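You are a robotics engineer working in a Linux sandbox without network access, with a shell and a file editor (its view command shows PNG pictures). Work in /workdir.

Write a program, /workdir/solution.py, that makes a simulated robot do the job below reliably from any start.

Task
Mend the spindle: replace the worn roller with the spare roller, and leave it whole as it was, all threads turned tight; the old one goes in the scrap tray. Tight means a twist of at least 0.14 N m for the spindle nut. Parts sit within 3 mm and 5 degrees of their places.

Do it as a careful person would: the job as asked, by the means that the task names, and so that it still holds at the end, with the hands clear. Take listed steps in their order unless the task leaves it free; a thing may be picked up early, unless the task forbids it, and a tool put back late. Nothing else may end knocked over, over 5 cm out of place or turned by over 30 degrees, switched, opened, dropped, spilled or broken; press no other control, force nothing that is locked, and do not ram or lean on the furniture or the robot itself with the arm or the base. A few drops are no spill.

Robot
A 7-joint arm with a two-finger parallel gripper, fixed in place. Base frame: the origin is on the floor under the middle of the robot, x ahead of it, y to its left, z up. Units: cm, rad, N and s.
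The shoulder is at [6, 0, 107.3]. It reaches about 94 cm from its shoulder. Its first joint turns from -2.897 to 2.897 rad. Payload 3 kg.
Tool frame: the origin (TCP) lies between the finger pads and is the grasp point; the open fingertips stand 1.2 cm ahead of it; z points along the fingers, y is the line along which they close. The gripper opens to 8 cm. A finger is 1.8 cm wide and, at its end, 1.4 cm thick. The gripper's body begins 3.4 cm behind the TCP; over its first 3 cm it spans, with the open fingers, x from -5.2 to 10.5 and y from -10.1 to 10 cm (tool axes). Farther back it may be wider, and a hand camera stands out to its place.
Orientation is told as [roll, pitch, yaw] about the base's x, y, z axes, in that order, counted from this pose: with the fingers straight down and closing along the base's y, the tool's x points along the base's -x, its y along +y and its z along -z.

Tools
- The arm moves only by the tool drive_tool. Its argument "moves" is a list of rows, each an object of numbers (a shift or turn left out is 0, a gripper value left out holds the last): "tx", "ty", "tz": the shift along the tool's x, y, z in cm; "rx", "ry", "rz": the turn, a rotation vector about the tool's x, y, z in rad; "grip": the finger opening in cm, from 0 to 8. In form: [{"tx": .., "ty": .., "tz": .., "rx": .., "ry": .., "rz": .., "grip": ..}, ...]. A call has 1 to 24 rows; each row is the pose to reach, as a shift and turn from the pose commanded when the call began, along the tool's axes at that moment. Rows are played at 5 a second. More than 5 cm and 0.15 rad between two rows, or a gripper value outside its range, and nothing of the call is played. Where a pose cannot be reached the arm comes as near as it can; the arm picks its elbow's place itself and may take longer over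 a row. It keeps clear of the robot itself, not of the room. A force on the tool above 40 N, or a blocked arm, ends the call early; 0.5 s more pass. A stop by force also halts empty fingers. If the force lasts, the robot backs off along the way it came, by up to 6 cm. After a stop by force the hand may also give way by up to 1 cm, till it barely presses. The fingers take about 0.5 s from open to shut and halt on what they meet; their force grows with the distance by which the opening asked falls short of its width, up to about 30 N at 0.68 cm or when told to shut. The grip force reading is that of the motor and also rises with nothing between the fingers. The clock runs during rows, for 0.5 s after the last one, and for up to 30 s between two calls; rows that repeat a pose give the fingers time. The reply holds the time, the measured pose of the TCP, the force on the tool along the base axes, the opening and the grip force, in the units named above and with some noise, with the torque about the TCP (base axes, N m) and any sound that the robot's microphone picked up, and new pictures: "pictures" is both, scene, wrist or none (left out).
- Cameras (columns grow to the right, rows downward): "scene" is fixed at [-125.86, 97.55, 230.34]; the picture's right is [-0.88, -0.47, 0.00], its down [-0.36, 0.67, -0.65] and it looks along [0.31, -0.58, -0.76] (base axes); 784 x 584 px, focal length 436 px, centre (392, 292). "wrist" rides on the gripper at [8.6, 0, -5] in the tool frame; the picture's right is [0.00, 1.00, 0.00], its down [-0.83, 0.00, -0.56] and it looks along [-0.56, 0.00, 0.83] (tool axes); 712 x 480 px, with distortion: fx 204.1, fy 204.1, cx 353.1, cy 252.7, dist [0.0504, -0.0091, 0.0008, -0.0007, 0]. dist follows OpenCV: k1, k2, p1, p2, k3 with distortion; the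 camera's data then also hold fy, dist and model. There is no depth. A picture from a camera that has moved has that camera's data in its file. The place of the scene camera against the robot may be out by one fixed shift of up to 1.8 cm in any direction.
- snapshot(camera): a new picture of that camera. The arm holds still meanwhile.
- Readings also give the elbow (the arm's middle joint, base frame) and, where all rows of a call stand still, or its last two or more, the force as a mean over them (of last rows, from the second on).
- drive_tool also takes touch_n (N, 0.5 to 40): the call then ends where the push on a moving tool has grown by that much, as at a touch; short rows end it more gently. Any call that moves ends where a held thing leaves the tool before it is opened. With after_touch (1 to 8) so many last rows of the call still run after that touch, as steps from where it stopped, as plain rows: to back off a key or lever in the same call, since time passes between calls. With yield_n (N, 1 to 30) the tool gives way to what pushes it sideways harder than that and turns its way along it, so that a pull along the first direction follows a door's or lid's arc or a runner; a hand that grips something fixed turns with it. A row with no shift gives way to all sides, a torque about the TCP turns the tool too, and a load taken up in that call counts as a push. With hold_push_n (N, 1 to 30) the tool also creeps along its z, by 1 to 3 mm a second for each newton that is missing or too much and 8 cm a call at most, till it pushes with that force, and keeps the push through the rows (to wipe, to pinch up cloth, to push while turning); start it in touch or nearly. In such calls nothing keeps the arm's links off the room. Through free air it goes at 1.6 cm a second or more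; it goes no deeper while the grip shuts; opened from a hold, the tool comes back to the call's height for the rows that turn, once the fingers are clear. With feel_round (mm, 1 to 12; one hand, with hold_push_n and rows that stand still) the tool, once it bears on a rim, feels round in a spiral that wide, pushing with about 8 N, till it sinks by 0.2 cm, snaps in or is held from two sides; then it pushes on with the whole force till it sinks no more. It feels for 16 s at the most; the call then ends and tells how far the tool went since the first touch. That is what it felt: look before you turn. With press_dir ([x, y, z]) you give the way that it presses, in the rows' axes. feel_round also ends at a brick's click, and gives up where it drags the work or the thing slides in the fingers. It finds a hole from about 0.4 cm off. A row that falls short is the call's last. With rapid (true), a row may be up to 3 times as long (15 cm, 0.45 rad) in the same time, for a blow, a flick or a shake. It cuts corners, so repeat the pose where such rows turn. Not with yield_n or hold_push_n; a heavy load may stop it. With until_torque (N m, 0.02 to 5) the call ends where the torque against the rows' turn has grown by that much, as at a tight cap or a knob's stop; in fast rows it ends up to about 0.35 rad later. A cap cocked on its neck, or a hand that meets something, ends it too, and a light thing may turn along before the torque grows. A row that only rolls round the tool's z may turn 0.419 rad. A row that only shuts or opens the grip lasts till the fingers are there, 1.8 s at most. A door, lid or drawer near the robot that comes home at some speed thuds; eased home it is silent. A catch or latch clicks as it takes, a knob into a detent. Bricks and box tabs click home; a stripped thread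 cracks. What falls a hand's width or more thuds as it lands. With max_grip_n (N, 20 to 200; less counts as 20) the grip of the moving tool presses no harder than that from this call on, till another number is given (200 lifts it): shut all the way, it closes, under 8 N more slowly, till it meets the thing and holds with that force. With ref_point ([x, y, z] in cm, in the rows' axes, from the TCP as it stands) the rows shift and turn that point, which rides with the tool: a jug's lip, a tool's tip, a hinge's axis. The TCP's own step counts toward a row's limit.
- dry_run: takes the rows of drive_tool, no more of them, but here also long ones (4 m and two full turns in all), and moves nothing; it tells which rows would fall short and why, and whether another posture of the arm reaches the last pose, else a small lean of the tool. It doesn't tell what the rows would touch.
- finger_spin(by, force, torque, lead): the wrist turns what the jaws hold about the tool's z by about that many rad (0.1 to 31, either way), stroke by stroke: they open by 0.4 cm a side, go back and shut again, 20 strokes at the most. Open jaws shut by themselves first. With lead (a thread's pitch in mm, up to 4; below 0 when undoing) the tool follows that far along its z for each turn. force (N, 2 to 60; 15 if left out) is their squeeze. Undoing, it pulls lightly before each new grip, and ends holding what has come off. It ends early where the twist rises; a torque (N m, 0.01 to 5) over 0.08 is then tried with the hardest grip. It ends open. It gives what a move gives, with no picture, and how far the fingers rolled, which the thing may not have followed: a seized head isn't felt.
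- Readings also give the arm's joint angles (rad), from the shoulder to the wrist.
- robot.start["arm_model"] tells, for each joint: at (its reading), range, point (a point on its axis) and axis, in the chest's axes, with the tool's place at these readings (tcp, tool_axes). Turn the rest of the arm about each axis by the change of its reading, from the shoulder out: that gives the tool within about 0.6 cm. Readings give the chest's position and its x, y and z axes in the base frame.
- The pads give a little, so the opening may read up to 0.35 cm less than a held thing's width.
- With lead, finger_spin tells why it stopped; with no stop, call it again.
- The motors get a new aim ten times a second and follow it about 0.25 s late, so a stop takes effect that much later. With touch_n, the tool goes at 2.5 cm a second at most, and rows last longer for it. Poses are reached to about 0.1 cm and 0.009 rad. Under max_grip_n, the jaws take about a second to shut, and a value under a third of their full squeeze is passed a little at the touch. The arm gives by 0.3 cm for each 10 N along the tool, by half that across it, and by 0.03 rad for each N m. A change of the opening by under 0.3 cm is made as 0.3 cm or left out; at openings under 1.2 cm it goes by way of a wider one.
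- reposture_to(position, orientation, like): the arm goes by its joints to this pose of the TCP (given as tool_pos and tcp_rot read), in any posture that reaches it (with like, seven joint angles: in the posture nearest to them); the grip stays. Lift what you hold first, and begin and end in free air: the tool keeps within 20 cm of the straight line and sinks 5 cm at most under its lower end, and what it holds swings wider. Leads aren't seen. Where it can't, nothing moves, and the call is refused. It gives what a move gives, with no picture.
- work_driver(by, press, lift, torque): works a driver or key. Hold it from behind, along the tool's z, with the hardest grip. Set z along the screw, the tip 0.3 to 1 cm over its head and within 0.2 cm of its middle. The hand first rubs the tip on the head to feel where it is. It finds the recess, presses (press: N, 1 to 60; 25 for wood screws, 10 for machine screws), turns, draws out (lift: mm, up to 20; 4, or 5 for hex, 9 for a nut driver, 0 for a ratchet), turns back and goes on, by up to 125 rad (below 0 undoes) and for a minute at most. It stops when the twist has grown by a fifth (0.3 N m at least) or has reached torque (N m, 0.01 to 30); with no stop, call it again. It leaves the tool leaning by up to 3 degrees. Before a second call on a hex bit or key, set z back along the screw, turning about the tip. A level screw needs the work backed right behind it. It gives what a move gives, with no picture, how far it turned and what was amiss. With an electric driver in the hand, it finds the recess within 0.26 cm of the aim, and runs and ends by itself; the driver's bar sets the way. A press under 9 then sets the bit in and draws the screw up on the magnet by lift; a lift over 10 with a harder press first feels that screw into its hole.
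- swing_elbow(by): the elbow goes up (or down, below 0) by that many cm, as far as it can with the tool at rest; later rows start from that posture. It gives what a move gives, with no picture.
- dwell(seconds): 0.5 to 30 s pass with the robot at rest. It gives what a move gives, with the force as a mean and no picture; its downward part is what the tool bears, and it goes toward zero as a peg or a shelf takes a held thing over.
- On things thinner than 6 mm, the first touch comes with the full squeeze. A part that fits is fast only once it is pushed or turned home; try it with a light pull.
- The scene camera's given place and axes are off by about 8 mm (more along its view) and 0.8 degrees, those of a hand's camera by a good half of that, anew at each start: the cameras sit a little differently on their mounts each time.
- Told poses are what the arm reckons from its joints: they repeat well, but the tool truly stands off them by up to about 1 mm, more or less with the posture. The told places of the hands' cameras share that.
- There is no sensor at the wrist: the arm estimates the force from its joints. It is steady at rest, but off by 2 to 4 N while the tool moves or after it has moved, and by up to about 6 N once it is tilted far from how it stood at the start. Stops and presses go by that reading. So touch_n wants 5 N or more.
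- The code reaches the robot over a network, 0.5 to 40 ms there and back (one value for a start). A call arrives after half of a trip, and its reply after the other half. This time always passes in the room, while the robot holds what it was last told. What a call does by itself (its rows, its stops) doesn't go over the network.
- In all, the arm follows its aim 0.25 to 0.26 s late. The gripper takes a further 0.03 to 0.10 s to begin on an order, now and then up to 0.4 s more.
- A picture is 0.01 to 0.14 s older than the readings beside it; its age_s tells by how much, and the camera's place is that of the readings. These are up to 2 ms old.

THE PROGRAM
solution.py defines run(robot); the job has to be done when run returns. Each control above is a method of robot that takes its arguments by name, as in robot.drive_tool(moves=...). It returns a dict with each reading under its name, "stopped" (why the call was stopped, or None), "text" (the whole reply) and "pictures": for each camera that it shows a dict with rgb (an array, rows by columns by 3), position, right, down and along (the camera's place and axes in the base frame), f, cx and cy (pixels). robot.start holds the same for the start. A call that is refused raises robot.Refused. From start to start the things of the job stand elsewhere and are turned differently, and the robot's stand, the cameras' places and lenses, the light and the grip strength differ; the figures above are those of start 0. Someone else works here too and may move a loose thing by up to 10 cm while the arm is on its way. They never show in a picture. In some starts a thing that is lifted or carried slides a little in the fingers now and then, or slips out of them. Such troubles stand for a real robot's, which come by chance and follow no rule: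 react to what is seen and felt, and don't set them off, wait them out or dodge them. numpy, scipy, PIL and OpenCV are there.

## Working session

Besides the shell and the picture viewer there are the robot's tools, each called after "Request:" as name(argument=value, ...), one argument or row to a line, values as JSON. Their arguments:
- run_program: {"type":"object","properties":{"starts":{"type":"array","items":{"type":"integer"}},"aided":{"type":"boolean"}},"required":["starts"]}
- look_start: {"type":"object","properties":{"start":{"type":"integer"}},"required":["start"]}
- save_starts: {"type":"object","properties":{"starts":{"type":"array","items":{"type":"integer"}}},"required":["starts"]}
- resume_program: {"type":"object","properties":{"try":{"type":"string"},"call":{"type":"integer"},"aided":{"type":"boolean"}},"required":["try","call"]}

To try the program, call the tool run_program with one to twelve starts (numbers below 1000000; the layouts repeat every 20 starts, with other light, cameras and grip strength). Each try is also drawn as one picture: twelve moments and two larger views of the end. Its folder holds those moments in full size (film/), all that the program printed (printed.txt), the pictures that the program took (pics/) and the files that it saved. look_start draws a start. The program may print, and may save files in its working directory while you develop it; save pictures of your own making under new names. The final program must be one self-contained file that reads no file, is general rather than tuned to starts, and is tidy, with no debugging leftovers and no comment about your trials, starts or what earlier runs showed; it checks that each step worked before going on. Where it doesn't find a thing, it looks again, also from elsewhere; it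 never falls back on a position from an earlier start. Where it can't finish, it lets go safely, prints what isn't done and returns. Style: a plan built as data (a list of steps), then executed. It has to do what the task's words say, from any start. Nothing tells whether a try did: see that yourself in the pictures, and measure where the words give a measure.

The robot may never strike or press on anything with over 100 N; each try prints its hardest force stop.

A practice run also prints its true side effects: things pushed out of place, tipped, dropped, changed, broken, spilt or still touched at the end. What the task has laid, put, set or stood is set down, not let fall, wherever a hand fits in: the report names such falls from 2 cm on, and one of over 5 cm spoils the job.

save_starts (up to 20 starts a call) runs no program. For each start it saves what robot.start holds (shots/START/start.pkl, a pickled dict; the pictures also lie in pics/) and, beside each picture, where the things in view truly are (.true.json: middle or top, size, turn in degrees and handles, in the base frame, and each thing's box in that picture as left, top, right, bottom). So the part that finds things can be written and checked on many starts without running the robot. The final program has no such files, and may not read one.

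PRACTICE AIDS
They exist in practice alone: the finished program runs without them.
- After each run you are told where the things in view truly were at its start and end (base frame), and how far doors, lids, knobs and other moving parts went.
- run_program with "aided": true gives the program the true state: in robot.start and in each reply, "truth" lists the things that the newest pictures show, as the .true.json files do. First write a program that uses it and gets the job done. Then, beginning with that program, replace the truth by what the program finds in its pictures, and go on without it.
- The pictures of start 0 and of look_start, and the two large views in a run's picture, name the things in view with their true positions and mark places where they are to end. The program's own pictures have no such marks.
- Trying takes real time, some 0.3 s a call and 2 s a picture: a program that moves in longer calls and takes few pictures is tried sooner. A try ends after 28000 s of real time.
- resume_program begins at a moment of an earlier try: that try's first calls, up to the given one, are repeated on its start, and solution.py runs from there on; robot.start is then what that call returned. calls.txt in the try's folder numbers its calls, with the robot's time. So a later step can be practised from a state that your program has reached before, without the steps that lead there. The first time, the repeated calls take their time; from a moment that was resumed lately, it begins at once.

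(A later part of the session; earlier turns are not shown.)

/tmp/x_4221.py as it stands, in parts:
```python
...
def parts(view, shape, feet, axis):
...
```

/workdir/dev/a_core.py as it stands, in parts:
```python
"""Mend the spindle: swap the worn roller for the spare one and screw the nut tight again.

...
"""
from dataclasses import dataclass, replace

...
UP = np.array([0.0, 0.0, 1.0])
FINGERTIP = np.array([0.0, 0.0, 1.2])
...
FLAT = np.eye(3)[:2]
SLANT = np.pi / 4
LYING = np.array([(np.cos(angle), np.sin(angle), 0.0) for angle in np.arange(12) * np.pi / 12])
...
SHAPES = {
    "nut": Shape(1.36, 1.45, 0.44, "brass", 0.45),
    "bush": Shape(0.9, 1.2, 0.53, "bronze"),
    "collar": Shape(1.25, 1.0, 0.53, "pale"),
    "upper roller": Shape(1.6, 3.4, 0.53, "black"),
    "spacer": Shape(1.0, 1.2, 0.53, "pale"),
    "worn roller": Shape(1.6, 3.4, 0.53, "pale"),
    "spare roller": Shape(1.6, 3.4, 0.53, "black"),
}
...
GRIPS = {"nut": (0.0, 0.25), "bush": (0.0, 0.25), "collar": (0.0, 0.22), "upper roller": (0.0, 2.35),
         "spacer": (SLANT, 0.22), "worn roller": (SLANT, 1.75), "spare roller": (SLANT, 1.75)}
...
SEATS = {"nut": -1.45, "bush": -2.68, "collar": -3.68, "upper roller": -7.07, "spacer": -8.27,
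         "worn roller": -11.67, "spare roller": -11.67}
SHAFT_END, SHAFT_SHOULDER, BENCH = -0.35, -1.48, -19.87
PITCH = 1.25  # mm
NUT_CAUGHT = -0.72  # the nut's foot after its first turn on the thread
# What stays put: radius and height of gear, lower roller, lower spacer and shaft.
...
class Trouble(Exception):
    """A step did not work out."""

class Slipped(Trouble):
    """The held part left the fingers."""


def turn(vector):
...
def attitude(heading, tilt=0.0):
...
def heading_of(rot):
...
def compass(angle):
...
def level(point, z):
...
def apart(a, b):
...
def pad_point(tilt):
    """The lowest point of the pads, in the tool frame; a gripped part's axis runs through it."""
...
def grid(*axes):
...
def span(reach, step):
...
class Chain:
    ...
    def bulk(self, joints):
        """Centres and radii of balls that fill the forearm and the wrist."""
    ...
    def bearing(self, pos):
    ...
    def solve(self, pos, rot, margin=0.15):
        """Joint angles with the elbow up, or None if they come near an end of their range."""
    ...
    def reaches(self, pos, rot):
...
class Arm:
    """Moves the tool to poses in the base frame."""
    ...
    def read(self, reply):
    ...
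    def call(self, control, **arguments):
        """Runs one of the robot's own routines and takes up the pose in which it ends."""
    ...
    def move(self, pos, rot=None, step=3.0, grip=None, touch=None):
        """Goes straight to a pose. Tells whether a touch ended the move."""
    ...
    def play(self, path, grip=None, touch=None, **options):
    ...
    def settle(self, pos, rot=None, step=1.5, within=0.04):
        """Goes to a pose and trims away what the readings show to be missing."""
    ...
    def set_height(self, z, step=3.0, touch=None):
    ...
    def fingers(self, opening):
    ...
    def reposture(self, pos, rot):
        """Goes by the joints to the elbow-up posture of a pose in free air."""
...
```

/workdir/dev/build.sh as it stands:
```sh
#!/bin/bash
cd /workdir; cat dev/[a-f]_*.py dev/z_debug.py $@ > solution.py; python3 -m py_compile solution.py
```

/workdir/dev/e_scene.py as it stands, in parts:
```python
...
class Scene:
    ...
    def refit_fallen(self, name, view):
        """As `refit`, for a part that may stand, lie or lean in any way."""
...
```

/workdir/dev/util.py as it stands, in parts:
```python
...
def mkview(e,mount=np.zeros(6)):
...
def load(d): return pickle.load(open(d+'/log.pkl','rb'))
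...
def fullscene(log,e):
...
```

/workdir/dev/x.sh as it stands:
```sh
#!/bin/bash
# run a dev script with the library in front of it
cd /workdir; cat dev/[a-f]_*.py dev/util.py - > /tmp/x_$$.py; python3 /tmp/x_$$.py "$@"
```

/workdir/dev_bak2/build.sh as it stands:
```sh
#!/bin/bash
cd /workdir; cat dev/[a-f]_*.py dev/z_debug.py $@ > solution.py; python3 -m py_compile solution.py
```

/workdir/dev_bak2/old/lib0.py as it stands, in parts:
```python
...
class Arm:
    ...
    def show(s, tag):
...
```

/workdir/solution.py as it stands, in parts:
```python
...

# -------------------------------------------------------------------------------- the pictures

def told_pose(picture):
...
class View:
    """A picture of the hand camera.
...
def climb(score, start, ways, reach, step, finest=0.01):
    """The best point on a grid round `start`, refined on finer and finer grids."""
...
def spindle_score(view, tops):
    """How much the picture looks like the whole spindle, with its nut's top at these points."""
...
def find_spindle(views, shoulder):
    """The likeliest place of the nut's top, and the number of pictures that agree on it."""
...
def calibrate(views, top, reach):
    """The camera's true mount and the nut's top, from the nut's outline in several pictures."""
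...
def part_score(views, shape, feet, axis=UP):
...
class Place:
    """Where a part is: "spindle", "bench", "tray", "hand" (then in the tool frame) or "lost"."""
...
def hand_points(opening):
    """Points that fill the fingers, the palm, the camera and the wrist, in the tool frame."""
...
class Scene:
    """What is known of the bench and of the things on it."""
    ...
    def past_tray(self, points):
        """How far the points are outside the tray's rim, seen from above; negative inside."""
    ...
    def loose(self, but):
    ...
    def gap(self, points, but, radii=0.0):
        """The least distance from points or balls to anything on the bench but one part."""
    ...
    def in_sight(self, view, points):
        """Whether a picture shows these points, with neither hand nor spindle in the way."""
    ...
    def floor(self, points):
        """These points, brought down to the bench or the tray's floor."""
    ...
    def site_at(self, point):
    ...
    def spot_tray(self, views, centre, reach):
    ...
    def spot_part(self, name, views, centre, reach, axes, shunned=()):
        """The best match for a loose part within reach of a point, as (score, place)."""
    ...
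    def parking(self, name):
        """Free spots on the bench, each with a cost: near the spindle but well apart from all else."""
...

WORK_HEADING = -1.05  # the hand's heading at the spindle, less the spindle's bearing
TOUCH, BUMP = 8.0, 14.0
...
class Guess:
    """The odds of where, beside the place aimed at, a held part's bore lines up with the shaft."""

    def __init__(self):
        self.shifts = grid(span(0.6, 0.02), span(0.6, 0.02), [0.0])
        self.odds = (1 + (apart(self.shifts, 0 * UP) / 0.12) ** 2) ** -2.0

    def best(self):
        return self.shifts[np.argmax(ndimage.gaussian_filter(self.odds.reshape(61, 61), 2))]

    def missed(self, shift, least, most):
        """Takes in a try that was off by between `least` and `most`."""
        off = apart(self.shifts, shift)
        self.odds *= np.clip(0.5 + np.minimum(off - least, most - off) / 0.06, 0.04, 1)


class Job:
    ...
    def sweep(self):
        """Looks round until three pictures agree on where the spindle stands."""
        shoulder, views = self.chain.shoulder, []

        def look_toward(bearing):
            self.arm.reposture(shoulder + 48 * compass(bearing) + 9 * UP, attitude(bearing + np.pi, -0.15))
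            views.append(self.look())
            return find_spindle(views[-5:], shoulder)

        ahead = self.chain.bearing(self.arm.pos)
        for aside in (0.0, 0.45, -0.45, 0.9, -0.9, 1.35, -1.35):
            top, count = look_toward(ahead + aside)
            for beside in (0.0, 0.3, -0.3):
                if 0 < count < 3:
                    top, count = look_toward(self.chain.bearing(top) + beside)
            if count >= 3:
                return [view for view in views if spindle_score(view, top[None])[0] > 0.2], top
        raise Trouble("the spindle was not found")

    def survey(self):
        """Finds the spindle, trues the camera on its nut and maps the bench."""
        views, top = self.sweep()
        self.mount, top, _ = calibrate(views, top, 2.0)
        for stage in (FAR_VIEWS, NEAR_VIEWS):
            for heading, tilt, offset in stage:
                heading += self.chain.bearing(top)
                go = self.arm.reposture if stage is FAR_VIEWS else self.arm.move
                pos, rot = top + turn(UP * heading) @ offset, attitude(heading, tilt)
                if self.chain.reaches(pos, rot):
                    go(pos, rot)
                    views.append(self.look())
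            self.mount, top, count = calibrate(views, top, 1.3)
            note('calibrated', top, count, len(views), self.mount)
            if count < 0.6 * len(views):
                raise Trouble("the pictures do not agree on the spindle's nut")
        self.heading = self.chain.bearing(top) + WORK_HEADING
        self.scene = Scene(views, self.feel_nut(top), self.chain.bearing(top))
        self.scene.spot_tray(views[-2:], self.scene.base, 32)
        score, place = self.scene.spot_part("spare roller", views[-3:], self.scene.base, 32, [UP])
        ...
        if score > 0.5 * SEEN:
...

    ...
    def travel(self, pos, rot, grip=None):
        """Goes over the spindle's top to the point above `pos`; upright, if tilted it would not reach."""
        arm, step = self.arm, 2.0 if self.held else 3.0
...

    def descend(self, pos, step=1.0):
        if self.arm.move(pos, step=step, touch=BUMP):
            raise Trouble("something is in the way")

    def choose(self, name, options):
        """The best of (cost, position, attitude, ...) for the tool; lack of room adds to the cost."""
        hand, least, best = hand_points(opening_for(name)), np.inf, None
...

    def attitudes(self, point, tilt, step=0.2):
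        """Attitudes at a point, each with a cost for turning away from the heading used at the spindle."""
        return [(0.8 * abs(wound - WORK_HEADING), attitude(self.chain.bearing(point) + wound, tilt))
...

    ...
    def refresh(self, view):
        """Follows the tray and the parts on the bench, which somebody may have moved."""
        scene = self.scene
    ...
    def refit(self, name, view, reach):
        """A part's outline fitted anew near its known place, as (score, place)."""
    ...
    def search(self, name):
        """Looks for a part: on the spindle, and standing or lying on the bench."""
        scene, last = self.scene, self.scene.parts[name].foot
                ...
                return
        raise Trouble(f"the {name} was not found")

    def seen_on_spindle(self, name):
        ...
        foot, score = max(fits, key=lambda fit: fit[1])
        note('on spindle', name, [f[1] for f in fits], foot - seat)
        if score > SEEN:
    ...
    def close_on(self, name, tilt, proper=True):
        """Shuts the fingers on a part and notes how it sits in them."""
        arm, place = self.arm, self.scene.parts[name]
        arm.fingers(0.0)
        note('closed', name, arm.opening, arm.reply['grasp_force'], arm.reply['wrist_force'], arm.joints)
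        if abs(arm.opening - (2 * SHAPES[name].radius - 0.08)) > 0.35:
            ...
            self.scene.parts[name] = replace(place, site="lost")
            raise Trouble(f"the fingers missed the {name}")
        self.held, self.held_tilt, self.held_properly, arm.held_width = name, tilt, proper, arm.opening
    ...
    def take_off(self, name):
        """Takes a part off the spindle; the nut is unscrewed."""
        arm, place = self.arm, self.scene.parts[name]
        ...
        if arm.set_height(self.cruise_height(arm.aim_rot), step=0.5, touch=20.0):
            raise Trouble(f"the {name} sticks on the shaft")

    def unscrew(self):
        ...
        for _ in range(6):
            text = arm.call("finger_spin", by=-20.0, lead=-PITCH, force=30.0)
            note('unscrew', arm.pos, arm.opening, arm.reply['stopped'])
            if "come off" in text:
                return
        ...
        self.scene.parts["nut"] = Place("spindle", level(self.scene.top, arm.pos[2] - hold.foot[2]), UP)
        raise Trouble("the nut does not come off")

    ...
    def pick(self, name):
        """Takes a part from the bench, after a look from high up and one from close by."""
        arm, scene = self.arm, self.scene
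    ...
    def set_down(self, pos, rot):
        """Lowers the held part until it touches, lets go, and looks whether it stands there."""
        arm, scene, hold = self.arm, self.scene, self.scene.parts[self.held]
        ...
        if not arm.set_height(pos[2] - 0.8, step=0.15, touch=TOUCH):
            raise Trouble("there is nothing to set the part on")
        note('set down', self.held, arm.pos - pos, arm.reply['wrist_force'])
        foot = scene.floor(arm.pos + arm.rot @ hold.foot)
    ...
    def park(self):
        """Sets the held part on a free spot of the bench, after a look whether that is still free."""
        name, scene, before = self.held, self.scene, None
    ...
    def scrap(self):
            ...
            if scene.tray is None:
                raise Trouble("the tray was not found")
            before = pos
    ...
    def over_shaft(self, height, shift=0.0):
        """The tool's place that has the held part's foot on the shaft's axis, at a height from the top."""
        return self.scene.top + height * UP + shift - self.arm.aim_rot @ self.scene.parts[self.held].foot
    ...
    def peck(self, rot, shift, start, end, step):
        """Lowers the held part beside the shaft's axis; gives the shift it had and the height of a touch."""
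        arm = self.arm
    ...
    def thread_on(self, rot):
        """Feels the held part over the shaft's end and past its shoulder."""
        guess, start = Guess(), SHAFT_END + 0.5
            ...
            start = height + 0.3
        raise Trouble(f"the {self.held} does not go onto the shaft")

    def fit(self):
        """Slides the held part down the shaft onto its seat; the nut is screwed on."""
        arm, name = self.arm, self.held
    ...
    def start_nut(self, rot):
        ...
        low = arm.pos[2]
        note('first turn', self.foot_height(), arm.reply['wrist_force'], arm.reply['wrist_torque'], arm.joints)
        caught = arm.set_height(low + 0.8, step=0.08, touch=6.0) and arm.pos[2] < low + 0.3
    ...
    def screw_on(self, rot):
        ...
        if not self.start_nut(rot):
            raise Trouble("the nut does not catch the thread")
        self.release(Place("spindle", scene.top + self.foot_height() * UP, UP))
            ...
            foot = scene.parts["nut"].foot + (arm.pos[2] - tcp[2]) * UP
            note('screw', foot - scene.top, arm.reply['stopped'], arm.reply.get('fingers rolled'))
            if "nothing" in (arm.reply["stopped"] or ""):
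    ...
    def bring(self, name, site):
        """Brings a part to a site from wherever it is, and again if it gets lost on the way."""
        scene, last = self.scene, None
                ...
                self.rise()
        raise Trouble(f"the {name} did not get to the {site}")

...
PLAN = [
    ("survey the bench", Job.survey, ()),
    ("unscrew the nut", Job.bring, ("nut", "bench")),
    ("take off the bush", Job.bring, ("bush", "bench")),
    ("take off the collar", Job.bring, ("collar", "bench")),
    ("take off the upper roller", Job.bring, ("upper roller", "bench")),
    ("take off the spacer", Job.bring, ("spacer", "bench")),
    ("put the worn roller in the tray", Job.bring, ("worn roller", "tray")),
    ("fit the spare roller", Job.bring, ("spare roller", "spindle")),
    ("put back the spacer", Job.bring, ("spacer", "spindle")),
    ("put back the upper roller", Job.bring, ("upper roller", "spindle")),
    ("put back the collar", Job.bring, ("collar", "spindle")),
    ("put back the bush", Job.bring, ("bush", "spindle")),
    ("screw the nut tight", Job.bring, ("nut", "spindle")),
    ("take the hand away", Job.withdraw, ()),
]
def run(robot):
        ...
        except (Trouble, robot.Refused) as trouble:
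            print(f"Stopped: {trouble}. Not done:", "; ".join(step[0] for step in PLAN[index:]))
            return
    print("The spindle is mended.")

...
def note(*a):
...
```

```bash
cd /workdir; cat > dev/f_job.py <<'EOF'


# ------------------------------------------------------------------------------------- the job

WORK_HEADING = -1.05  # the hand's heading at the spindle, less the spindle's bearing
TILTS = (-0.45, 0.87)  # how far the hand can tilt at the bench
TOUCH, BUMP = 8.0, 14.0  # N
TIGHT = 0.28  # N m, twice the least twist that is asked for
SEEN = 0.3
# Heading less bearing, tilt, and place (ahead, left, up) from the nut's top.
FAR_VIEWS = [(-3.14, 0.0, (2, 0, 12)), (-1.9, 0.3, (-2, -5, 11))]
NEAR_VIEWS = [(-4.5, 0.0, (0, 0, 4)), (-3.4, 0.0, (-4, 5, 3.5)), (-2.3, 0.0, (0, -6, 3.5)),
              (-1.05, 0.0, (0, 0, 3)), (-0.5, 0.6, (-3, 6, 5)), (-1.6, SLANT, (-4, -5, 4)),
              (-1.05, SLANT, (-2, 0, 3.5)), (-1.05, 0.6, (-6, 0, 12))]


def opening_for(name):
    return 2 * SHAPES[name].radius + 1.6


def crowding(room):
    return 3 * max(2.5 - room, 0)


class Guess:
    """The odds of where, beside the place aimed at, a held part's bore lines up with the shaft."""

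    def __init__(self):
        self.shifts = grid(span(0.6, 0.02), span(0.6, 0.02), [0.0])
        self.odds = (1 + (apart(self.shifts, 0 * UP) / 0.12) ** 2) ** -2.0

    def best(self):
        return self.shifts[np.argmax(ndimage.gaussian_filter(self.odds.reshape(61, 61), 2))]

    def missed(self, shift, least, most):
        """Takes in a try that was off by between `least` and `most`."""
        off = apart(self.shifts, shift)
        self.odds *= np.clip(0.5 + np.minimum(off - least, most - off) / 0.06, 0.04, 1)


class Job:
    def __init__(self, robot):
        self.robot = robot
        self.arm = Arm(robot)
        self.chain = self.arm.chain
        eye, axes = told_pose(robot.start["pictures"]["wrist"])
        self.tool = ((self.arm.pos - eye) @ axes, axes.T @ self.arm.rot)
        self.mount = np.zeros(6)
        self.scene = None
        self.heading = 0.0
        self.held = None
        self.held_tilt = 0.0  # the tilt at which the held part is upright
        self.held_well = False  # whether the grip is the one that the part's goal calls for
        self.shunned = []  # spots where a part was looked for in vain
        self.blocked = []  # poses of the tool on the way to which something was met
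        self.nut_height = None
        self.nut_tight = False

    def look(self):
        picture = self.robot.snapshot(camera="wrist")["pictures"]["wrist"]
        return View(picture, self.mount, self.tool, self.arm.opening)

    # Getting to know the bench

    def sweep(self):
        """Looks round until three pictures agree on where the spindle stands."""
        shoulder, views = self.chain.shoulder, []

        def look_toward(bearing):
            self.arm.reposture(shoulder + 48 * compass(bearing) + 9 * UP, attitude(bearing + np.pi, -0.15))
            views.append(self.look())
            return find_spindle(views[-5:], shoulder)

        ahead = self.chain.bearing(self.arm.pos)
        for aside in (0.0, 0.45, -0.45, 0.9, -0.9, 1.35, -1.35):
            top, count = look_toward(ahead + aside)
            for beside in (0.0, 0.3, -0.3):
                if 0 < count < 3:
                    top, count = look_toward(self.chain.bearing(top) + beside)
            if count >= 3:
                return [view for view in views if spindle_score(view, top[None])[0] > 0.2], top
        raise Trouble("the spindle was not found")

    def survey(self):
        """Finds the spindle, trues the camera on its nut and maps the bench."""
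        views, top = self.sweep()
        self.mount, top, _ = calibrate(views, top, 2.0)
        for stage in (FAR_VIEWS, NEAR_VIEWS):
            for heading, tilt, offset in stage:
                heading += self.chain.bearing(top)
                go = self.arm.reposture if stage is FAR_VIEWS else self.arm.move
                pos, rot = top + turn(UP * heading) @ offset, attitude(heading, tilt)
                if self.chain.reaches(pos, rot):
                    go(pos, rot)
                    views.append(self.look())
            self.mount, top, count = calibrate(views, top, 1.3)
            note('calibrated', top, count, len(views), self.mount)
            if count < 0.6 * len(views):
                raise Trouble("the pictures do not agree on the spindle's nut")
        self.heading = self.chain.bearing(top) + WORK_HEADING
        self.scene = scene = Scene(views, top, self.chain.bearing(top))
        scene.spot_tray(views[-2:], scene.base, 32)
        score, place = scene.spot_part("spare roller", views[-5:], scene.base, 32, [UP])
        note('spare', score, place and place.foot, 'tray', scene.tray)
        if score > SEEN:
            scene.parts["spare roller"] = place
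        self.nut_height = self.feel_nut()

    def feel_nut(self):
        """The height of the nut's top, from a touch with the shut fingers."""
        arm, top = self.arm, self.scene.top
        self.travel(top, attitude(self.heading), grip=0.0)
        touched = arm.set_height(top[2] + 2.4, touch=BUMP) or arm.set_height(top[2] + 0.5, step=0.1, touch=TOUCH)
        height = arm.pos[2] - FINGERTIP[2]
        note('felt', height, top)
        self.rise()
        if not touched:
            raise Trouble("the nut is not where it should be")
        return height

    def find_things(self):
        """Looks again, from elsewhere, for what the survey did not show."""
        scene = self.scene
        if scene.tray is None and not any(scene.spot_tray([view], scene.base, 36)
                                          for view in self.vantages(scene.base)):
            raise Trouble("the tray was not found")
        if scene.parts["spare roller"].site == "lost":
            self.search("spare roller")

    # Getting about

    def cruise_height(self, rot):
        hang = max(-(rot @ self.scene.parts[self.held].foot)[2], 1.4) if self.held else 2.5
        return self.scene.top[2] + 1.4 + hang

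    def rise(self):
        height = self.cruise_height(self.arm.aim_rot)
        if self.arm.pos[2] < height - 0.5:
            self.arm.set_height(height, step=1.2 if self.held else 3.0)

    def travel(self, pos, rot, grip=None):
        """Goes over the spindle's top to the point above `pos`; upright, if tilted it would not reach."""
        arm, step = self.arm, 2.0 if self.held else 3.0
        self.rise()
        above = level(pos, self.cruise_height(rot))
        if not self.held and abs(arm.joints[2]) > 0.25 and self.chain.reaches(above + 6 * UP, rot):
            arm.set_height(above[2] + 6)
            arm.reposture(above + 6 * UP, rot)
        if not all(self.chain.reaches(*pose) for pose in arm.path(above, rot, step)[::3]):
            height = max(above[2], arm.aim_pos[2])
            arm.move(level(arm.aim_pos, height), attitude(heading_of(arm.aim_rot)), step)
            arm.move(level(above, height), attitude(heading_of(rot)), step)
        arm.move(above, rot, step, grip)

    def descend(self, pos, step=1.0):
        if self.arm.move(pos, step=step, touch=BUMP):
            self.blocked.append((pos, self.arm.aim_rot))
            raise Trouble("something is in the way")

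    def approach(self, name, pos, rot):
        """Goes down to a pose from above; aside at the present height only if that is short and clear."""
        arm, hand = self.arm, hand_points(opening_for(name))
        above = level(pos, max(arm.aim_pos[2], pos[2]))
        path = arm.path(above, rot, 0.5)
        if len(path) > 4 or any(self.scene.gap(point + hand @ axes.T, name) < 0.2 for point, axes in path):
            self.travel(pos, rot)
        else:
            arm.move(above, rot)
        self.descend(pos, step=2.0)

    def choose(self, name, options):
        """The best of (cost, position, attitude, ...) for the tool; lack of room adds to the cost."""
        hand, least, best = hand_points(opening_for(name)), np.inf, None
        for cost, pos, rot, *more in sorted(options, key=lambda option: option[0]):
            if cost >= least:
                break
            cost += sum(12 * (apart(pos, point) < 3 and np.abs(rot - axes).max() < 0.4) for point, axes in self.blocked)
            room = self.scene.gap(pos + hand @ rot.T, name)
            if room < 0.3 or cost + crowding(room) >= least:
                continue
            joints = self.chain.solve(pos, rot)
            if joints is None or self.chain.solve(level(pos, self.scene.top[2] + 4.5), rot) is None:
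                continue
            centres, radii = self.chain.bulk(joints)
            room = min(room, self.scene.gap(centres, name, radii) - 1.0)
            cost += crowding(room) + 10 * max(0.45 - joints[5], 0) + 5 * max(1.0 - joints[3], 0)
            if room > 0.3 and cost < least:
                least, best = cost, (pos, rot, *more)
        if best is None:
            raise NoRoom(f"there is no room for the hand at the {name}")
        note('choose', name, least, best[0], self.chain.wound(*best[:2]), np.arccos(-best[1][2,2]), best[2:])
        return best

    def attitudes(self, point, tilt, step=0.2):
        """Attitudes at a point, each with a cost for turning away from the heading used at the spindle."""
        return [(0.8 * abs(wound - WORK_HEADING), attitude(self.chain.bearing(point) + wound, tilt))
                for wound in np.arange(-5.25, 0.3, step)]

    # Keeping track of things

    def refresh(self, view):
        """Follows the tray and the parts on the bench, which somebody may have moved."""
        scene = self.scene
        if scene.in_sight(view, scene.tray):
            scene.spot_tray([view], scene.tray, 14)
        for name in scene.loose(None):
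            place, middle = scene.parts[name], scene.middle(name)
            around = middle + grid([-1.5, 1.5], [-1.5, 1.5], [0.0])
            if place.site == "bench" and not place.fell and scene.in_sight(view, around).all() \
                    and scene.refit(name, view, 0.6)[0] < 0.8 * SEEN:
                score, place = scene.spot_part(name, [view], middle, 12, [UP])
                note('missing', name, score, place and place.foot)
                if score > 1.2 * SEEN:
                    scene.parts[name] = place

    def vantages(self, centre):
        """Pictures from above: from three sides of a point, and then from all round the spindle."""
        points = [centre + 6 * compass(self.heading + angle) for angle in (np.pi, 1.2, -1.2)]
        points += [self.scene.base + radius * compass(self.heading + angle + radius / 8)
                   for radius in (11, 21) for angle in np.arange(5) * 0.4 * np.pi]
        for point in points:
            for heading, tilt in ((WORK_HEADING, 0.6), (-np.pi, 0.0)):
                rot = attitude(self.chain.bearing(point) + heading, tilt)
                pos = level(point, self.cruise_height(rot)) - 4 * compass(heading_of(rot))
                if self.scene.gap(pos + hand_points(8) @ rot.T, None) > 1.5 and self.chain.solve(pos, rot) is not None:
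                    self.travel(pos, rot, grip=8.0)
                    yield self.look()
                    break

    def search(self, name):
        """Looks for a part: on the spindle, and standing or lying on the bench."""
        scene, last = self.scene, self.scene.parts[name]
        if apart(last.foot, scene.top) < 3 and last.foot[2] > scene.base[2] + 4 and self.seen_on_spindle(name):
            return
        views, best = [], (0.0, None)
        for view in self.vantages(last.foot):
            views.append(view)
            if len(views) >= 3:
                found = scene.spot_part(name, views[-3:], last.foot, 36, [UP, *LYING], self.shunned)
                best = max(best, found, key=lambda item: item[0])
                note('search', name, found[0], found[1] and found[1].foot, found[1] and found[1].axis)
                if best[0] > 0.32 - 0.015 * len(views):
                    scene.parts[name] = replace(best[1], fell=True)
                    return
        raise Trouble(f"the {name} was not found")

    def seen_on_spindle(self, name):
        """Looks along the shaft for a part: on its seat, on the shaft's shoulder or on its end."""
        scene, shape = self.scene, SHAPES[name]
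        self.travel(scene.top + 1.0 * compass(self.heading), attitude(self.heading), grip=6.0)
        view = self.look()
        perches = [(SEATS[name], 0.15), (SHAFT_SHOULDER, 0.15), (NUT_CAUGHT, 0.8)]
        scores = [climb(lambda feet: part_score([view], shape, feet), scene.top + height * UP, FLAT, reach, 0.05)[1]
                  for height, reach in perches]
        note('on spindle', name, scores)
        place = replace(scene.parts[name], site="lost")
        if max(scores) > SEEN:
            place = replace(place, site="spindle", foot=scene.top + perches[np.argmax(scores)][0] * UP, axis=UP)
        scene.parts[name] = place
        return place.site == "spindle"

    def confirm(self, name):
        """Takes a close look at a loose part, and marks it as lost if it is not there."""
        scene, view = self.scene, self.look()
        before = scene.parts[name]
        score, place = scene.refit_fallen(name, view) if before.fell else scene.refit(name, view, 1.2)
        note('close', name, score, place.foot - before.foot, place.axis)
        if score < (0.7 if before.fell else 1.0) * SEEN:
            self.shunned.append(before.foot)
            place = replace(before, site="lost")
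        scene.parts[name] = place
        return place.site != "lost"

    # Taking hold

    def close_on(self, name, tilt, well):
        """Shuts the fingers on a part and notes how it sits in them."""
        arm, place = self.arm, self.scene.parts[name]
        arm.fingers(0.0)
        note('closed', name, arm.opening, arm.reply['grasp_force'], arm.reply['wrist_force'], arm.joints)
        if abs(arm.opening - (2 * SHAPES[name].radius - 0.08)) > 0.35:
            arm.fingers(opening_for(name))
            self.scene.parts[name] = replace(place, site="lost")
            raise Trouble(f"the fingers missed the {name}")
        self.held, self.held_tilt, self.held_well, arm.held_width = name, tilt, well, arm.opening
        self.scene.parts[name] = Place("hand", (place.foot - arm.pos) @ arm.rot * [1, 0, 1], place.axis @ arm.rot)

    def spindle_grip(self, name):
        """The tool's pose for a part on the spindle."""
        tilt, lift = GRIPS[name]
        rot = attitude(self.heading, tilt)
        return self.scene.parts[name].foot + lift * UP - rot @ pad_point(tilt), rot

    def take_off(self, name):
        """Takes a part off the spindle; the nut is unscrewed."""
        arm, scene = self.arm, self.scene
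        pos, rot = self.spindle_grip(name)
        self.travel(pos, rot, grip=opening_for(name))
        self.refresh(self.look())
        self.descend(pos + 0.6 * UP)
        arm.settle(pos, rot)
        if name == "nut":
            self.unscrew()
        else:
            self.close_on(name, GRIPS[name][0], scene.parts[name].foot[2] < scene.top[2] + SHAFT_SHOULDER + 0.1)
        if arm.set_height(self.cruise_height(arm.aim_rot), step=0.5, touch=20.0):
            raise Trouble(f"the {name} sticks on the shaft")

    def grips(self, name):
        """Ways to grip a loose part: cost, the tool's pose, the tilt to set it down, and whether it suits."""
        place, shape = self.scene.parts[name], SHAPES[name]
        if not place.upright:
            middle, along = self.scene.middle(name), np.arctan2(place.axis[1], place.axis[0])
            for tilt, heading, end in grid([TILTS[0], -0.2, 0.0, 0.4, SLANT], [along, along + np.pi], [1, -1]):
                rot = attitude(heading, tilt)
                wanted = tilt + np.arctan2(end * place.axis @ compass(heading), end * place.axis[2])
                for depth in (1.75, 2.2):
                    yield (8 * abs(wanted - np.clip(wanted, *TILTS)) + 10 * (depth - 1.75) + abs(tilt),
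                           middle - rot[:, 2] * max(depth - shape.radius, 0.0), rot, np.clip(wanted, *TILTS), False)
            return
        kinds = [(0, *GRIPS[name], pad_point(GRIPS[name][0]))]
        kinds += [(7 + 10 * higher, tilt, max(shape.height - 1.5, 0.25) + higher,
                   FINGERTIP if shape.height > 2 else pad_point(tilt))
                  for tilt in (SLANT, 0.4, 0.0, TILTS[0]) for higher in (0.0, 0.4)]
        for cost, tilt, lift, offset in kinds:
            attitudes = self.attitudes(place.foot, tilt, 0.1)
            if place.heading is not None:
                attitudes.append((-2, attitude(place.heading, tilt)))
            for more, rot in attitudes:
                yield cost + more, place.foot + lift * UP - rot @ offset, rot, tilt, cost == 0 and place.axis[2] > 0.999

    def pick(self, name):
        """Takes a part from the bench, after a look from high up and one from close by."""
        arm, scene = self.arm, self.scene
        self.travel(*self.choose(name, self.grips(name))[:2], grip=opening_for(name))
        self.refresh(self.look())
        pos, rot, _, _ = self.choose(name, self.grips(name))
        scene.parts[name] = replace(scene.parts[name], heading=heading_of(rot))
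        self.approach(name, pos + (1.2 + max(SHAPES[name].height, 2.5 * (not scene.parts[name].upright))) * UP, rot)
        if self.confirm(name):
            pos, rot, tilt, well = self.choose(name, self.grips(name))
            self.approach(name, pos + 0.4 * UP, rot)
            arm.settle(pos, rot)
            self.close_on(name, tilt, well)
            self.rise()

    # Letting go

    def release(self, place):
        name, self.held = self.held, None
        self.scene.parts[name] = place
        self.arm.fingers(opening_for(name))

    def set_down(self, pos, rot):
        """Lowers the held part until it touches, lets go, and looks whether it stands there."""
        arm, scene, name = self.arm, self.scene, self.held
        hold = scene.parts[name]
        self.descend(pos + 1.8 * UP, step=2.0)
        if not arm.set_height(pos[2] - 1.0, step=0.15, touch=TOUCH):
            self.blocked.append((pos, rot))
            raise Trouble("there is nothing to set the part on")
        note('set down', self.held, arm.pos - pos, arm.reply['wrist_force'])
        foot, askew = scene.floor(arm.pos + arm.rot @ hold.foot), (rot @ hold.axis)[2] < 0.99
        self.release(Place(scene.site_at(foot), foot, UP, heading_of(rot), askew))
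        arm.set_height(arm.pos[2] + 1.2 + SHAPES[name].height, step=1.5)
        self.confirm(name)
        if scene.parts[name].upright:
            scene.parts[name] = replace(scene.parts[name], fell=False)

    def park(self):
        """Sets the held part on a free spot of the bench, after a look whether that is still free."""
        name, scene, tried = self.held, self.scene, None
        attitudes = self.attitudes(scene.base, self.held_tilt)
        for _ in range(4):
            foot = scene.parts[name].foot
            options = [(cost + more, spot - rot @ foot, rot)
                       for cost, spot in scene.parking(name) for more, rot in attitudes]
            pos, rot = self.choose(name, options)
            if tried is not None and apart(pos, tried) < 0.01:
                break
            self.travel(pos, rot)
            self.refresh(self.look())
            tried = pos
        self.set_down(pos, rot)

    def scrap(self):
        """Sets the held part in the tray, with a look at the tray from high up and one from closer by."""
        scene, name = self.scene, self.held
        for height in (None, 16, 9, 9):
            pos, rot = self.choose(name, [
                (cost + apart(shift, 0 * UP), scene.floor(scene.tray + shift) - rot @ scene.parts[name].foot, rot)
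                for cost, rot in self.attitudes(scene.tray, 0.8 * self.held_tilt)
                for shift in grid([-1.5, 0, 1.5], [-1.5, 0, 1.5], [0])])
            self.approach(name, pos + height * UP if height else level(pos, self.cruise_height(rot)), rot)
            view, before = self.look(), scene.tray
            if not scene.spot_tray([view], before, 14):
                self.blocked.append((pos, rot))
                raise Trouble("the tray is not to be seen")
            if height == 9 and apart(before, scene.tray) < 0.8:
                return self.set_down(pos, rot)
        raise Trouble("the tray does not stay in its place")

    # Work at the shaft

    def over_shaft(self, height, shift=0.0):
        """The tool's place that has the held part's foot on the shaft's axis, at a height from the top."""
        return self.scene.top + height * UP + shift - self.arm.aim_rot @ self.scene.parts[self.held].foot

    def foot_height(self):
        return (self.arm.pos + self.arm.rot @ self.scene.parts[self.held].foot - self.scene.top)[2]

    def peck(self, rot, shift, start, end, step):
        """Lowers the held part beside the shaft's axis; gives the shift it had and the height of a touch."""
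        arm = self.arm
        if self.foot_height() < start - 0.1:
            arm.set_height(self.over_shaft(start)[2])
        above = self.scene.top + start * UP - rot @ self.scene.parts[self.held].foot
        arm.settle(above + shift, rot, within=0.025)
        shift = (arm.pos - above) * [1, 1, 0]
        touched = arm.set_height(above[2] + end - start, step=step, touch=TOUCH)
        note('peck', self.held, shift, touched, self.foot_height(), arm.reply['wrist_force'], arm.joints[2])
        return shift, self.foot_height() if touched else None

    def thread_on(self, rot):
        """Feels the held part over the shaft's end and past its shoulder."""
        guess, start = Guess(), SHAFT_END + 0.9
        for _ in range(14):
            shift, height = self.peck(rot, guess.best(), start, SHAFT_SHOULDER - 0.7, 0.15)
            if height is None:
                return
            guess.missed(shift, *((0.15, np.inf) if height > SHAFT_END - 0.4 else (0.055, 0.25)))
            start = height + 0.3
        raise Trouble(f"the {self.held} does not go onto the shaft")

    def fit(self):
        """Slides the held part down the shaft onto its seat; the nut is screwed on."""
        arm, name = self.arm, self.held
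        rot = attitude(self.heading, self.held_tilt)
        self.travel(self.scene.top - rot @ self.scene.parts[name].foot, rot)
        if name == "nut":
            return self.screw_on(rot)
        self.thread_on(rot)
        seat = self.over_shaft(SEATS[name])[2]
        if self.foot_height() > SEATS[name] + 0.9:
            arm.set_height(seat + 0.8, step=0.5, touch=BUMP)
        arm.set_height(seat - 0.6, step=0.15, touch=TOUCH)
        note('seated', name, self.foot_height() - SEATS[name], arm.reply['wrist_force'])
        if self.foot_height() > SEATS[name] + 1.0:
            raise Trouble(f"the {name} sticks on the shaft")
        self.release(Place("spindle", self.scene.seat(name), UP))
        self.seen_on_spindle(name)

    def nut_on_thread(self):
        """Whether the held nut stays put under a light pull."""
        arm, low = self.arm, self.arm.pos[2]
        arm.set_height(low + 0.7, step=0.1, touch=12.0)
        stays = arm.pos[2] < low + 0.3
        note('pull', stays, arm.pos[2] - low, arm.reply['wrist_force'])
        if stays:
            arm.set_height(low)
        return stays

    def spin(self, by, **limits):
        """One run of the wrist on the nut; gives why it stopped and how far the fingers rolled."""
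        arm, scene = self.arm, self.scene
        arm.settle(*self.spindle_grip("nut"))
        arm.call("finger_spin", by=float(by), lead=np.copysign(PITCH, by), force=30.0, **limits)
        rolled = abs(arm.reply.get("fingers rolled", 0.0))
        height = scene.parts["nut"].foot[2] - scene.top[2] - np.sign(by) * rolled * PITCH / (20 * np.pi)
        scene.parts["nut"] = Place("spindle", scene.top + np.clip(height, SEATS["nut"], NUT_CAUGHT) * UP, UP)
        note('spin', by, rolled, height, arm.pos - scene.top, arm.reply['stopped'])
        return arm.reply["stopped"] or "", rolled

    def unscrew(self):
        """Spins the nut up its thread until a light pull takes it along."""
        arm, scene = self.arm, self.scene
        self.nut_tight = False
        for by in (20, 20, 14) + (4,) * 15:
            place = scene.parts["nut"]
            self.close_on("nut", 0.0, False)
            if not self.nut_on_thread():
                return
            self.release(place)
            if "come off" in self.spin(-by)[0]:
                foot = arm.pos - (FINGERTIP[2] + GRIPS["nut"][1]) * UP
                scene.parts["nut"] = Place("spindle", foot, UP)
            else:
                arm.settle(*self.spindle_grip("nut"))
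        raise Trouble("the nut does not come off")

    def first_turn(self):
        """Turns the nut onto the thread without letting go of it."""
        arm = self.arm
        axis = arm.pos + arm.rot @ self.scene.parts["nut"].foot
        pos, rot = arm.pos - 0.12 * UP, arm.rot
        path = [(axis + turn(-UP * angle) @ (pos - axis) - UP * angle * PITCH / (20 * np.pi),
                 turn(-UP * angle) @ rot) for angle in np.arange(33) * 0.13]
        arm.play(path[:17])
        arm.play(path[17:])
        note('first turn', self.foot_height(), arm.reply['wrist_force'], arm.reply['wrist_torque'], arm.joints)

    def start_nut(self, rot):
        """Feels for the place where the nut sinks below the shaft's flat end, and starts it there."""
        guess = Guess()
        _, flat = self.peck(rot, 0.45 * rot[:, 1], SHAFT_END + 0.9, SHAFT_END - 0.9, 0.1)
        for _ in range(10 if flat is not None else 0):
            shift, height = self.peck(rot, guess.best(), flat + 0.25, flat - 0.9, 0.1)
            if height is None:
                break
            flat = max(flat, height)
            if height < flat - 0.16:
                self.first_turn()
                if self.nut_on_thread():
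                    return
            guess.missed(shift, *((0.07, 0.22) if height < flat - 0.06 else (0.14, np.inf)))
        raise Trouble("the nut does not catch the thread")

    def screw_on(self, rot):
        """Screws the nut down until the twist is there at once, and feels whether it is as low as it was."""
        scene = self.scene
        self.start_nut(rot)
        self.release(Place("spindle", scene.top + NUT_CAUGHT * UP, UP))
        for _ in range(8):
            stopped, rolled = self.spin(20, torque=TIGHT)
            if "nothing" in stopped:
                scene.parts["nut"] = replace(scene.parts["nut"], site="lost")
                raise Trouble("the nut left the shaft")
            if "twist" in stopped and rolled < 0.3:
                self.nut_tight = abs(self.feel_nut() - self.nut_height) < 0.2
                break
        if not self.nut_tight:
            raise Trouble("the nut does not pull tight on its seat")

    # The steps of the plan

    def settled(self, name):
        place = self.scene.parts[name]
        if place.site == "spindle":
            return self.nut_tight if name == "nut" else \
                not place.fell and place.foot[2] < self.scene.seat(name)[2] + 0.3
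        return not place.fell if place.site == "tray" else place.upright

    def advance(self, name, site):
        """Takes a part one stage nearer to a site."""
        now = self.scene.parts[name].site
        if now == "lost":
            self.search(name)
        elif now == "spindle":
            self.take_off(name)
        elif now != "hand":
            self.pick(name)
        elif site == "tray":
            self.scrap()
        elif site == "spindle" and self.held_well:
            self.fit()
        else:
            self.park()

    def bring(self, name, site):
        """Brings a part to a site from wherever it is, and again if it gets lost on the way."""
        scene, troubles = self.scene, []
        self.shunned, self.blocked = [], []
        for _ in range(40):
            place = scene.parts[name]
            if place.site == site and self.settled(name):
                return
            try:
                self.advance(name, site)
            except Slipped:
                note('SLIP', name, self.arm.pos)
                self.release(Place("lost", self.arm.pos + self.arm.rot @ scene.parts[name].foot, UP, fell=True))
            except Trouble as trouble:
                note('TROUBLE', name, trouble)
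                place = scene.parts[name]
                if isinstance(trouble, NoRoom) and place.site == site == "tray":
                    return
                if isinstance(trouble, NoRoom) and place.site != "hand":
                    self.shunned.append(place.foot)
                    scene.parts[name] = replace(place, site="lost")
                troubles.append(str(trouble))
                if troubles.count(str(trouble)) > 3:
                    raise
                self.held_well = False
                self.rise()
        raise Trouble(f"the {name} did not get to the {site}")

    def check_tray(self):
        """Looks whether the worn roller is still in the tray, and puts it back if not."""
        scene, name = self.scene, "worn roller"
        view = next(self.vantages(scene.tray), None)
        if view is not None and scene.spot_tray([view], scene.tray, 14):
            score, place = scene.refit(name, view, 1.2)
            note('tray check', score, scene.past_tray(place.foot))
            scene.parts[name] = replace(place, site=scene.site_at(place.foot) if score > 0.7 * SEEN else "lost")
            if scene.parts[name].site == "lost":
                self.search(name)
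        if scene.parts[name].site != "tray":
            self.bring(name, "tray")

    def withdraw(self):
        self.rise()
        self.arm.set_height(self.scene.top[2] + 12)

    def let_go(self):
        """Frees the hand after a step has failed."""
        if self.scene is None:
            return
        for action in (lambda: self.held and self.bring(self.held, "bench"),
                       lambda: self.held and self.release(replace(self.scene.parts[self.held], site="lost")),
                       self.withdraw):
            with suppress(Trouble, self.robot.Refused):
                action()


PLAN = [
    ("survey the bench", Job.survey, ()),
    ("find the tray and the spare roller", Job.find_things, ()),
    ("unscrew the nut", Job.bring, ("nut", "bench")),
    ("take off the bush", Job.bring, ("bush", "bench")),
    ("take off the collar", Job.bring, ("collar", "bench")),
    ("take off the upper roller", Job.bring, ("upper roller", "bench")),
    ("take off the spacer", Job.bring, ("spacer", "bench")),
    ("put the worn roller in the tray", Job.bring, ("worn roller", "tray")),
    ("fit the spare roller", Job.bring, ("spare roller", "spindle")),
    ("put back the spacer", Job.bring, ("spacer", "spindle")),
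    ("put back the upper roller", Job.bring, ("upper roller", "spindle")),
    ("put back the collar", Job.bring, ("collar", "spindle")),
    ("put back the bush", Job.bring, ("bush", "spindle")),
    ("screw the nut tight", Job.bring, ("nut", "spindle")),
    ("check the tray", Job.check_tray, ()),
    ("take the hand away", Job.withdraw, ()),
]


def run(robot):
    job = Job(robot)
    for index, (words, action, arguments) in enumerate(PLAN):
        try:
            action(job, *arguments)
        except (Trouble, robot.Refused) as trouble:
            job.let_go()
            print(f"Stopped: {trouble}. Not done:", "; ".join(step[0] for step in PLAN[index:]))
            return
    print("The spindle is mended.")
EOF
python3 - <<'EOF'
s=open('/workdir/dev/a_core.py').read()
s=s.replace("from dataclasses import","from contextlib import suppress\nfrom dataclasses import")
s=s.replace('''class Slipped(Trouble):''','''class NoRoom(Trouble):
    """The hand does not fit in where it is needed."""


class Slipped(Trouble):''')
open('/workdir/dev/a_core.py','w').write(s)
EOF
dev/build.sh; python3 -m pyflakes solution.py 2>&1 | head; dev/x.sh <<'EOF'
log=load('runs/017_start9')['log']; e=log[51]; s=fullscene(log,e)
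vs=[mkview(log[i],e['mount']) for i in (51,54,60)]
t=time.time(); print(s.spot_part('collar',vs,np.array([11.3,71.6,95]),36,[UP,*LYING]),time.time()-t)
for i in (49,50): 
    s.parts['collar']=Place('bench',np.array([9.3,69.45,73.82]) if 0 else log[49]['parts']['collar'][1],UP); t=time.time(); print(log[i]['tag'],s.refit_fallen('collar',mkview(log[i],e['mount'])),time.time()-t, s.parts['collar'].foot)
log=load('runs/014_start3')['log']; e=log[55]; s=fullscene(log,e)
vs=[mkview(log[i],e['mount']) for i in (55,56,58)]
t=time.time(); print(s.spot_part('collar',vs,np.array([62.77,34.55,95]),36,[UP,*LYING]),time.time()-t)
EOF
```

```text
python3.13: No module named pyflakes
(np.float64(0.4844377003948972), Place(site='bench', foot=array([ 9.3  , 69.45 , 73.819]), axis=array([0., 0., 1.]), heading=None, fell=False)) 10.485276937484741
pick (np.float64(0.572429300806773), Place(site='bench', foot=array([ 1.784, 73.304, 73.819]), axis=array([0., 0., 1.]), heading=None, fell=False)) 0.4351997375488281 [ 1.904 73.344 73.819]
pick (np.float64(0.47067804698908067), Place(site='bench', foot=array([ 1.904, 73.344, 73.819]), axis=array([0., 0., 1.]), heading=None, fell=False)) 0.42373156547546387 [ 1.904 73.344 73.819]
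(np.float64(0.38563262548699834), Place(site='bench', foot=array([59.953, 31.396, 75.252]), axis=array([-0.966,  0.259,  0.   ]), heading=None, fell=False)) 10.471214532852173
```

```bash
cd /workdir; ls; ls dev runs | head -80; wc -l dev/*.py solution.py
```

```text
__pycache__
dev
dev_bak1
dev_bak2
pics
runs
shots
solution.py
start0
dev:
a_core.py
b_view.py
build.sh
c_fit.py
d_find.py
e_scene.py
f_job.py
kin.py
mont.py
mounts.pkl
old
ortho.py
s1.py
t1.py
util.py
x.sh
z_debug.py

runs:
002_start0
003_start0
004_start0
005_start0
006_start0
007_start0
008_start0
009_start0
010_start0
010_start11
010_start13
010_start15
010_start16
010_start2
010_start4
010_start6
010_start7
010_start9
011_start0
012_start0
013_start0
014_start1
014_start2
014_start3
014_start4
015_start1
016_start1
017_start10
017_start11
017_start2
017_start3
017_start4
017_start5
017_start6
017_start7
017_start8
017_start9
   270 dev/a_core.py
    73 dev/b_view.py
    65 dev/c_fit.py
   172 dev/d_find.py
   180 dev/e_scene.py
   644 dev/f_job.py
    48 dev/kin.py
    13 dev/mont.py
    31 dev/ortho.py
    25 dev/s1.py
    19 dev/t1.py
    38 dev/util.py
    31 dev/z_debug.py
  1435 solution.py
  3044 total
```

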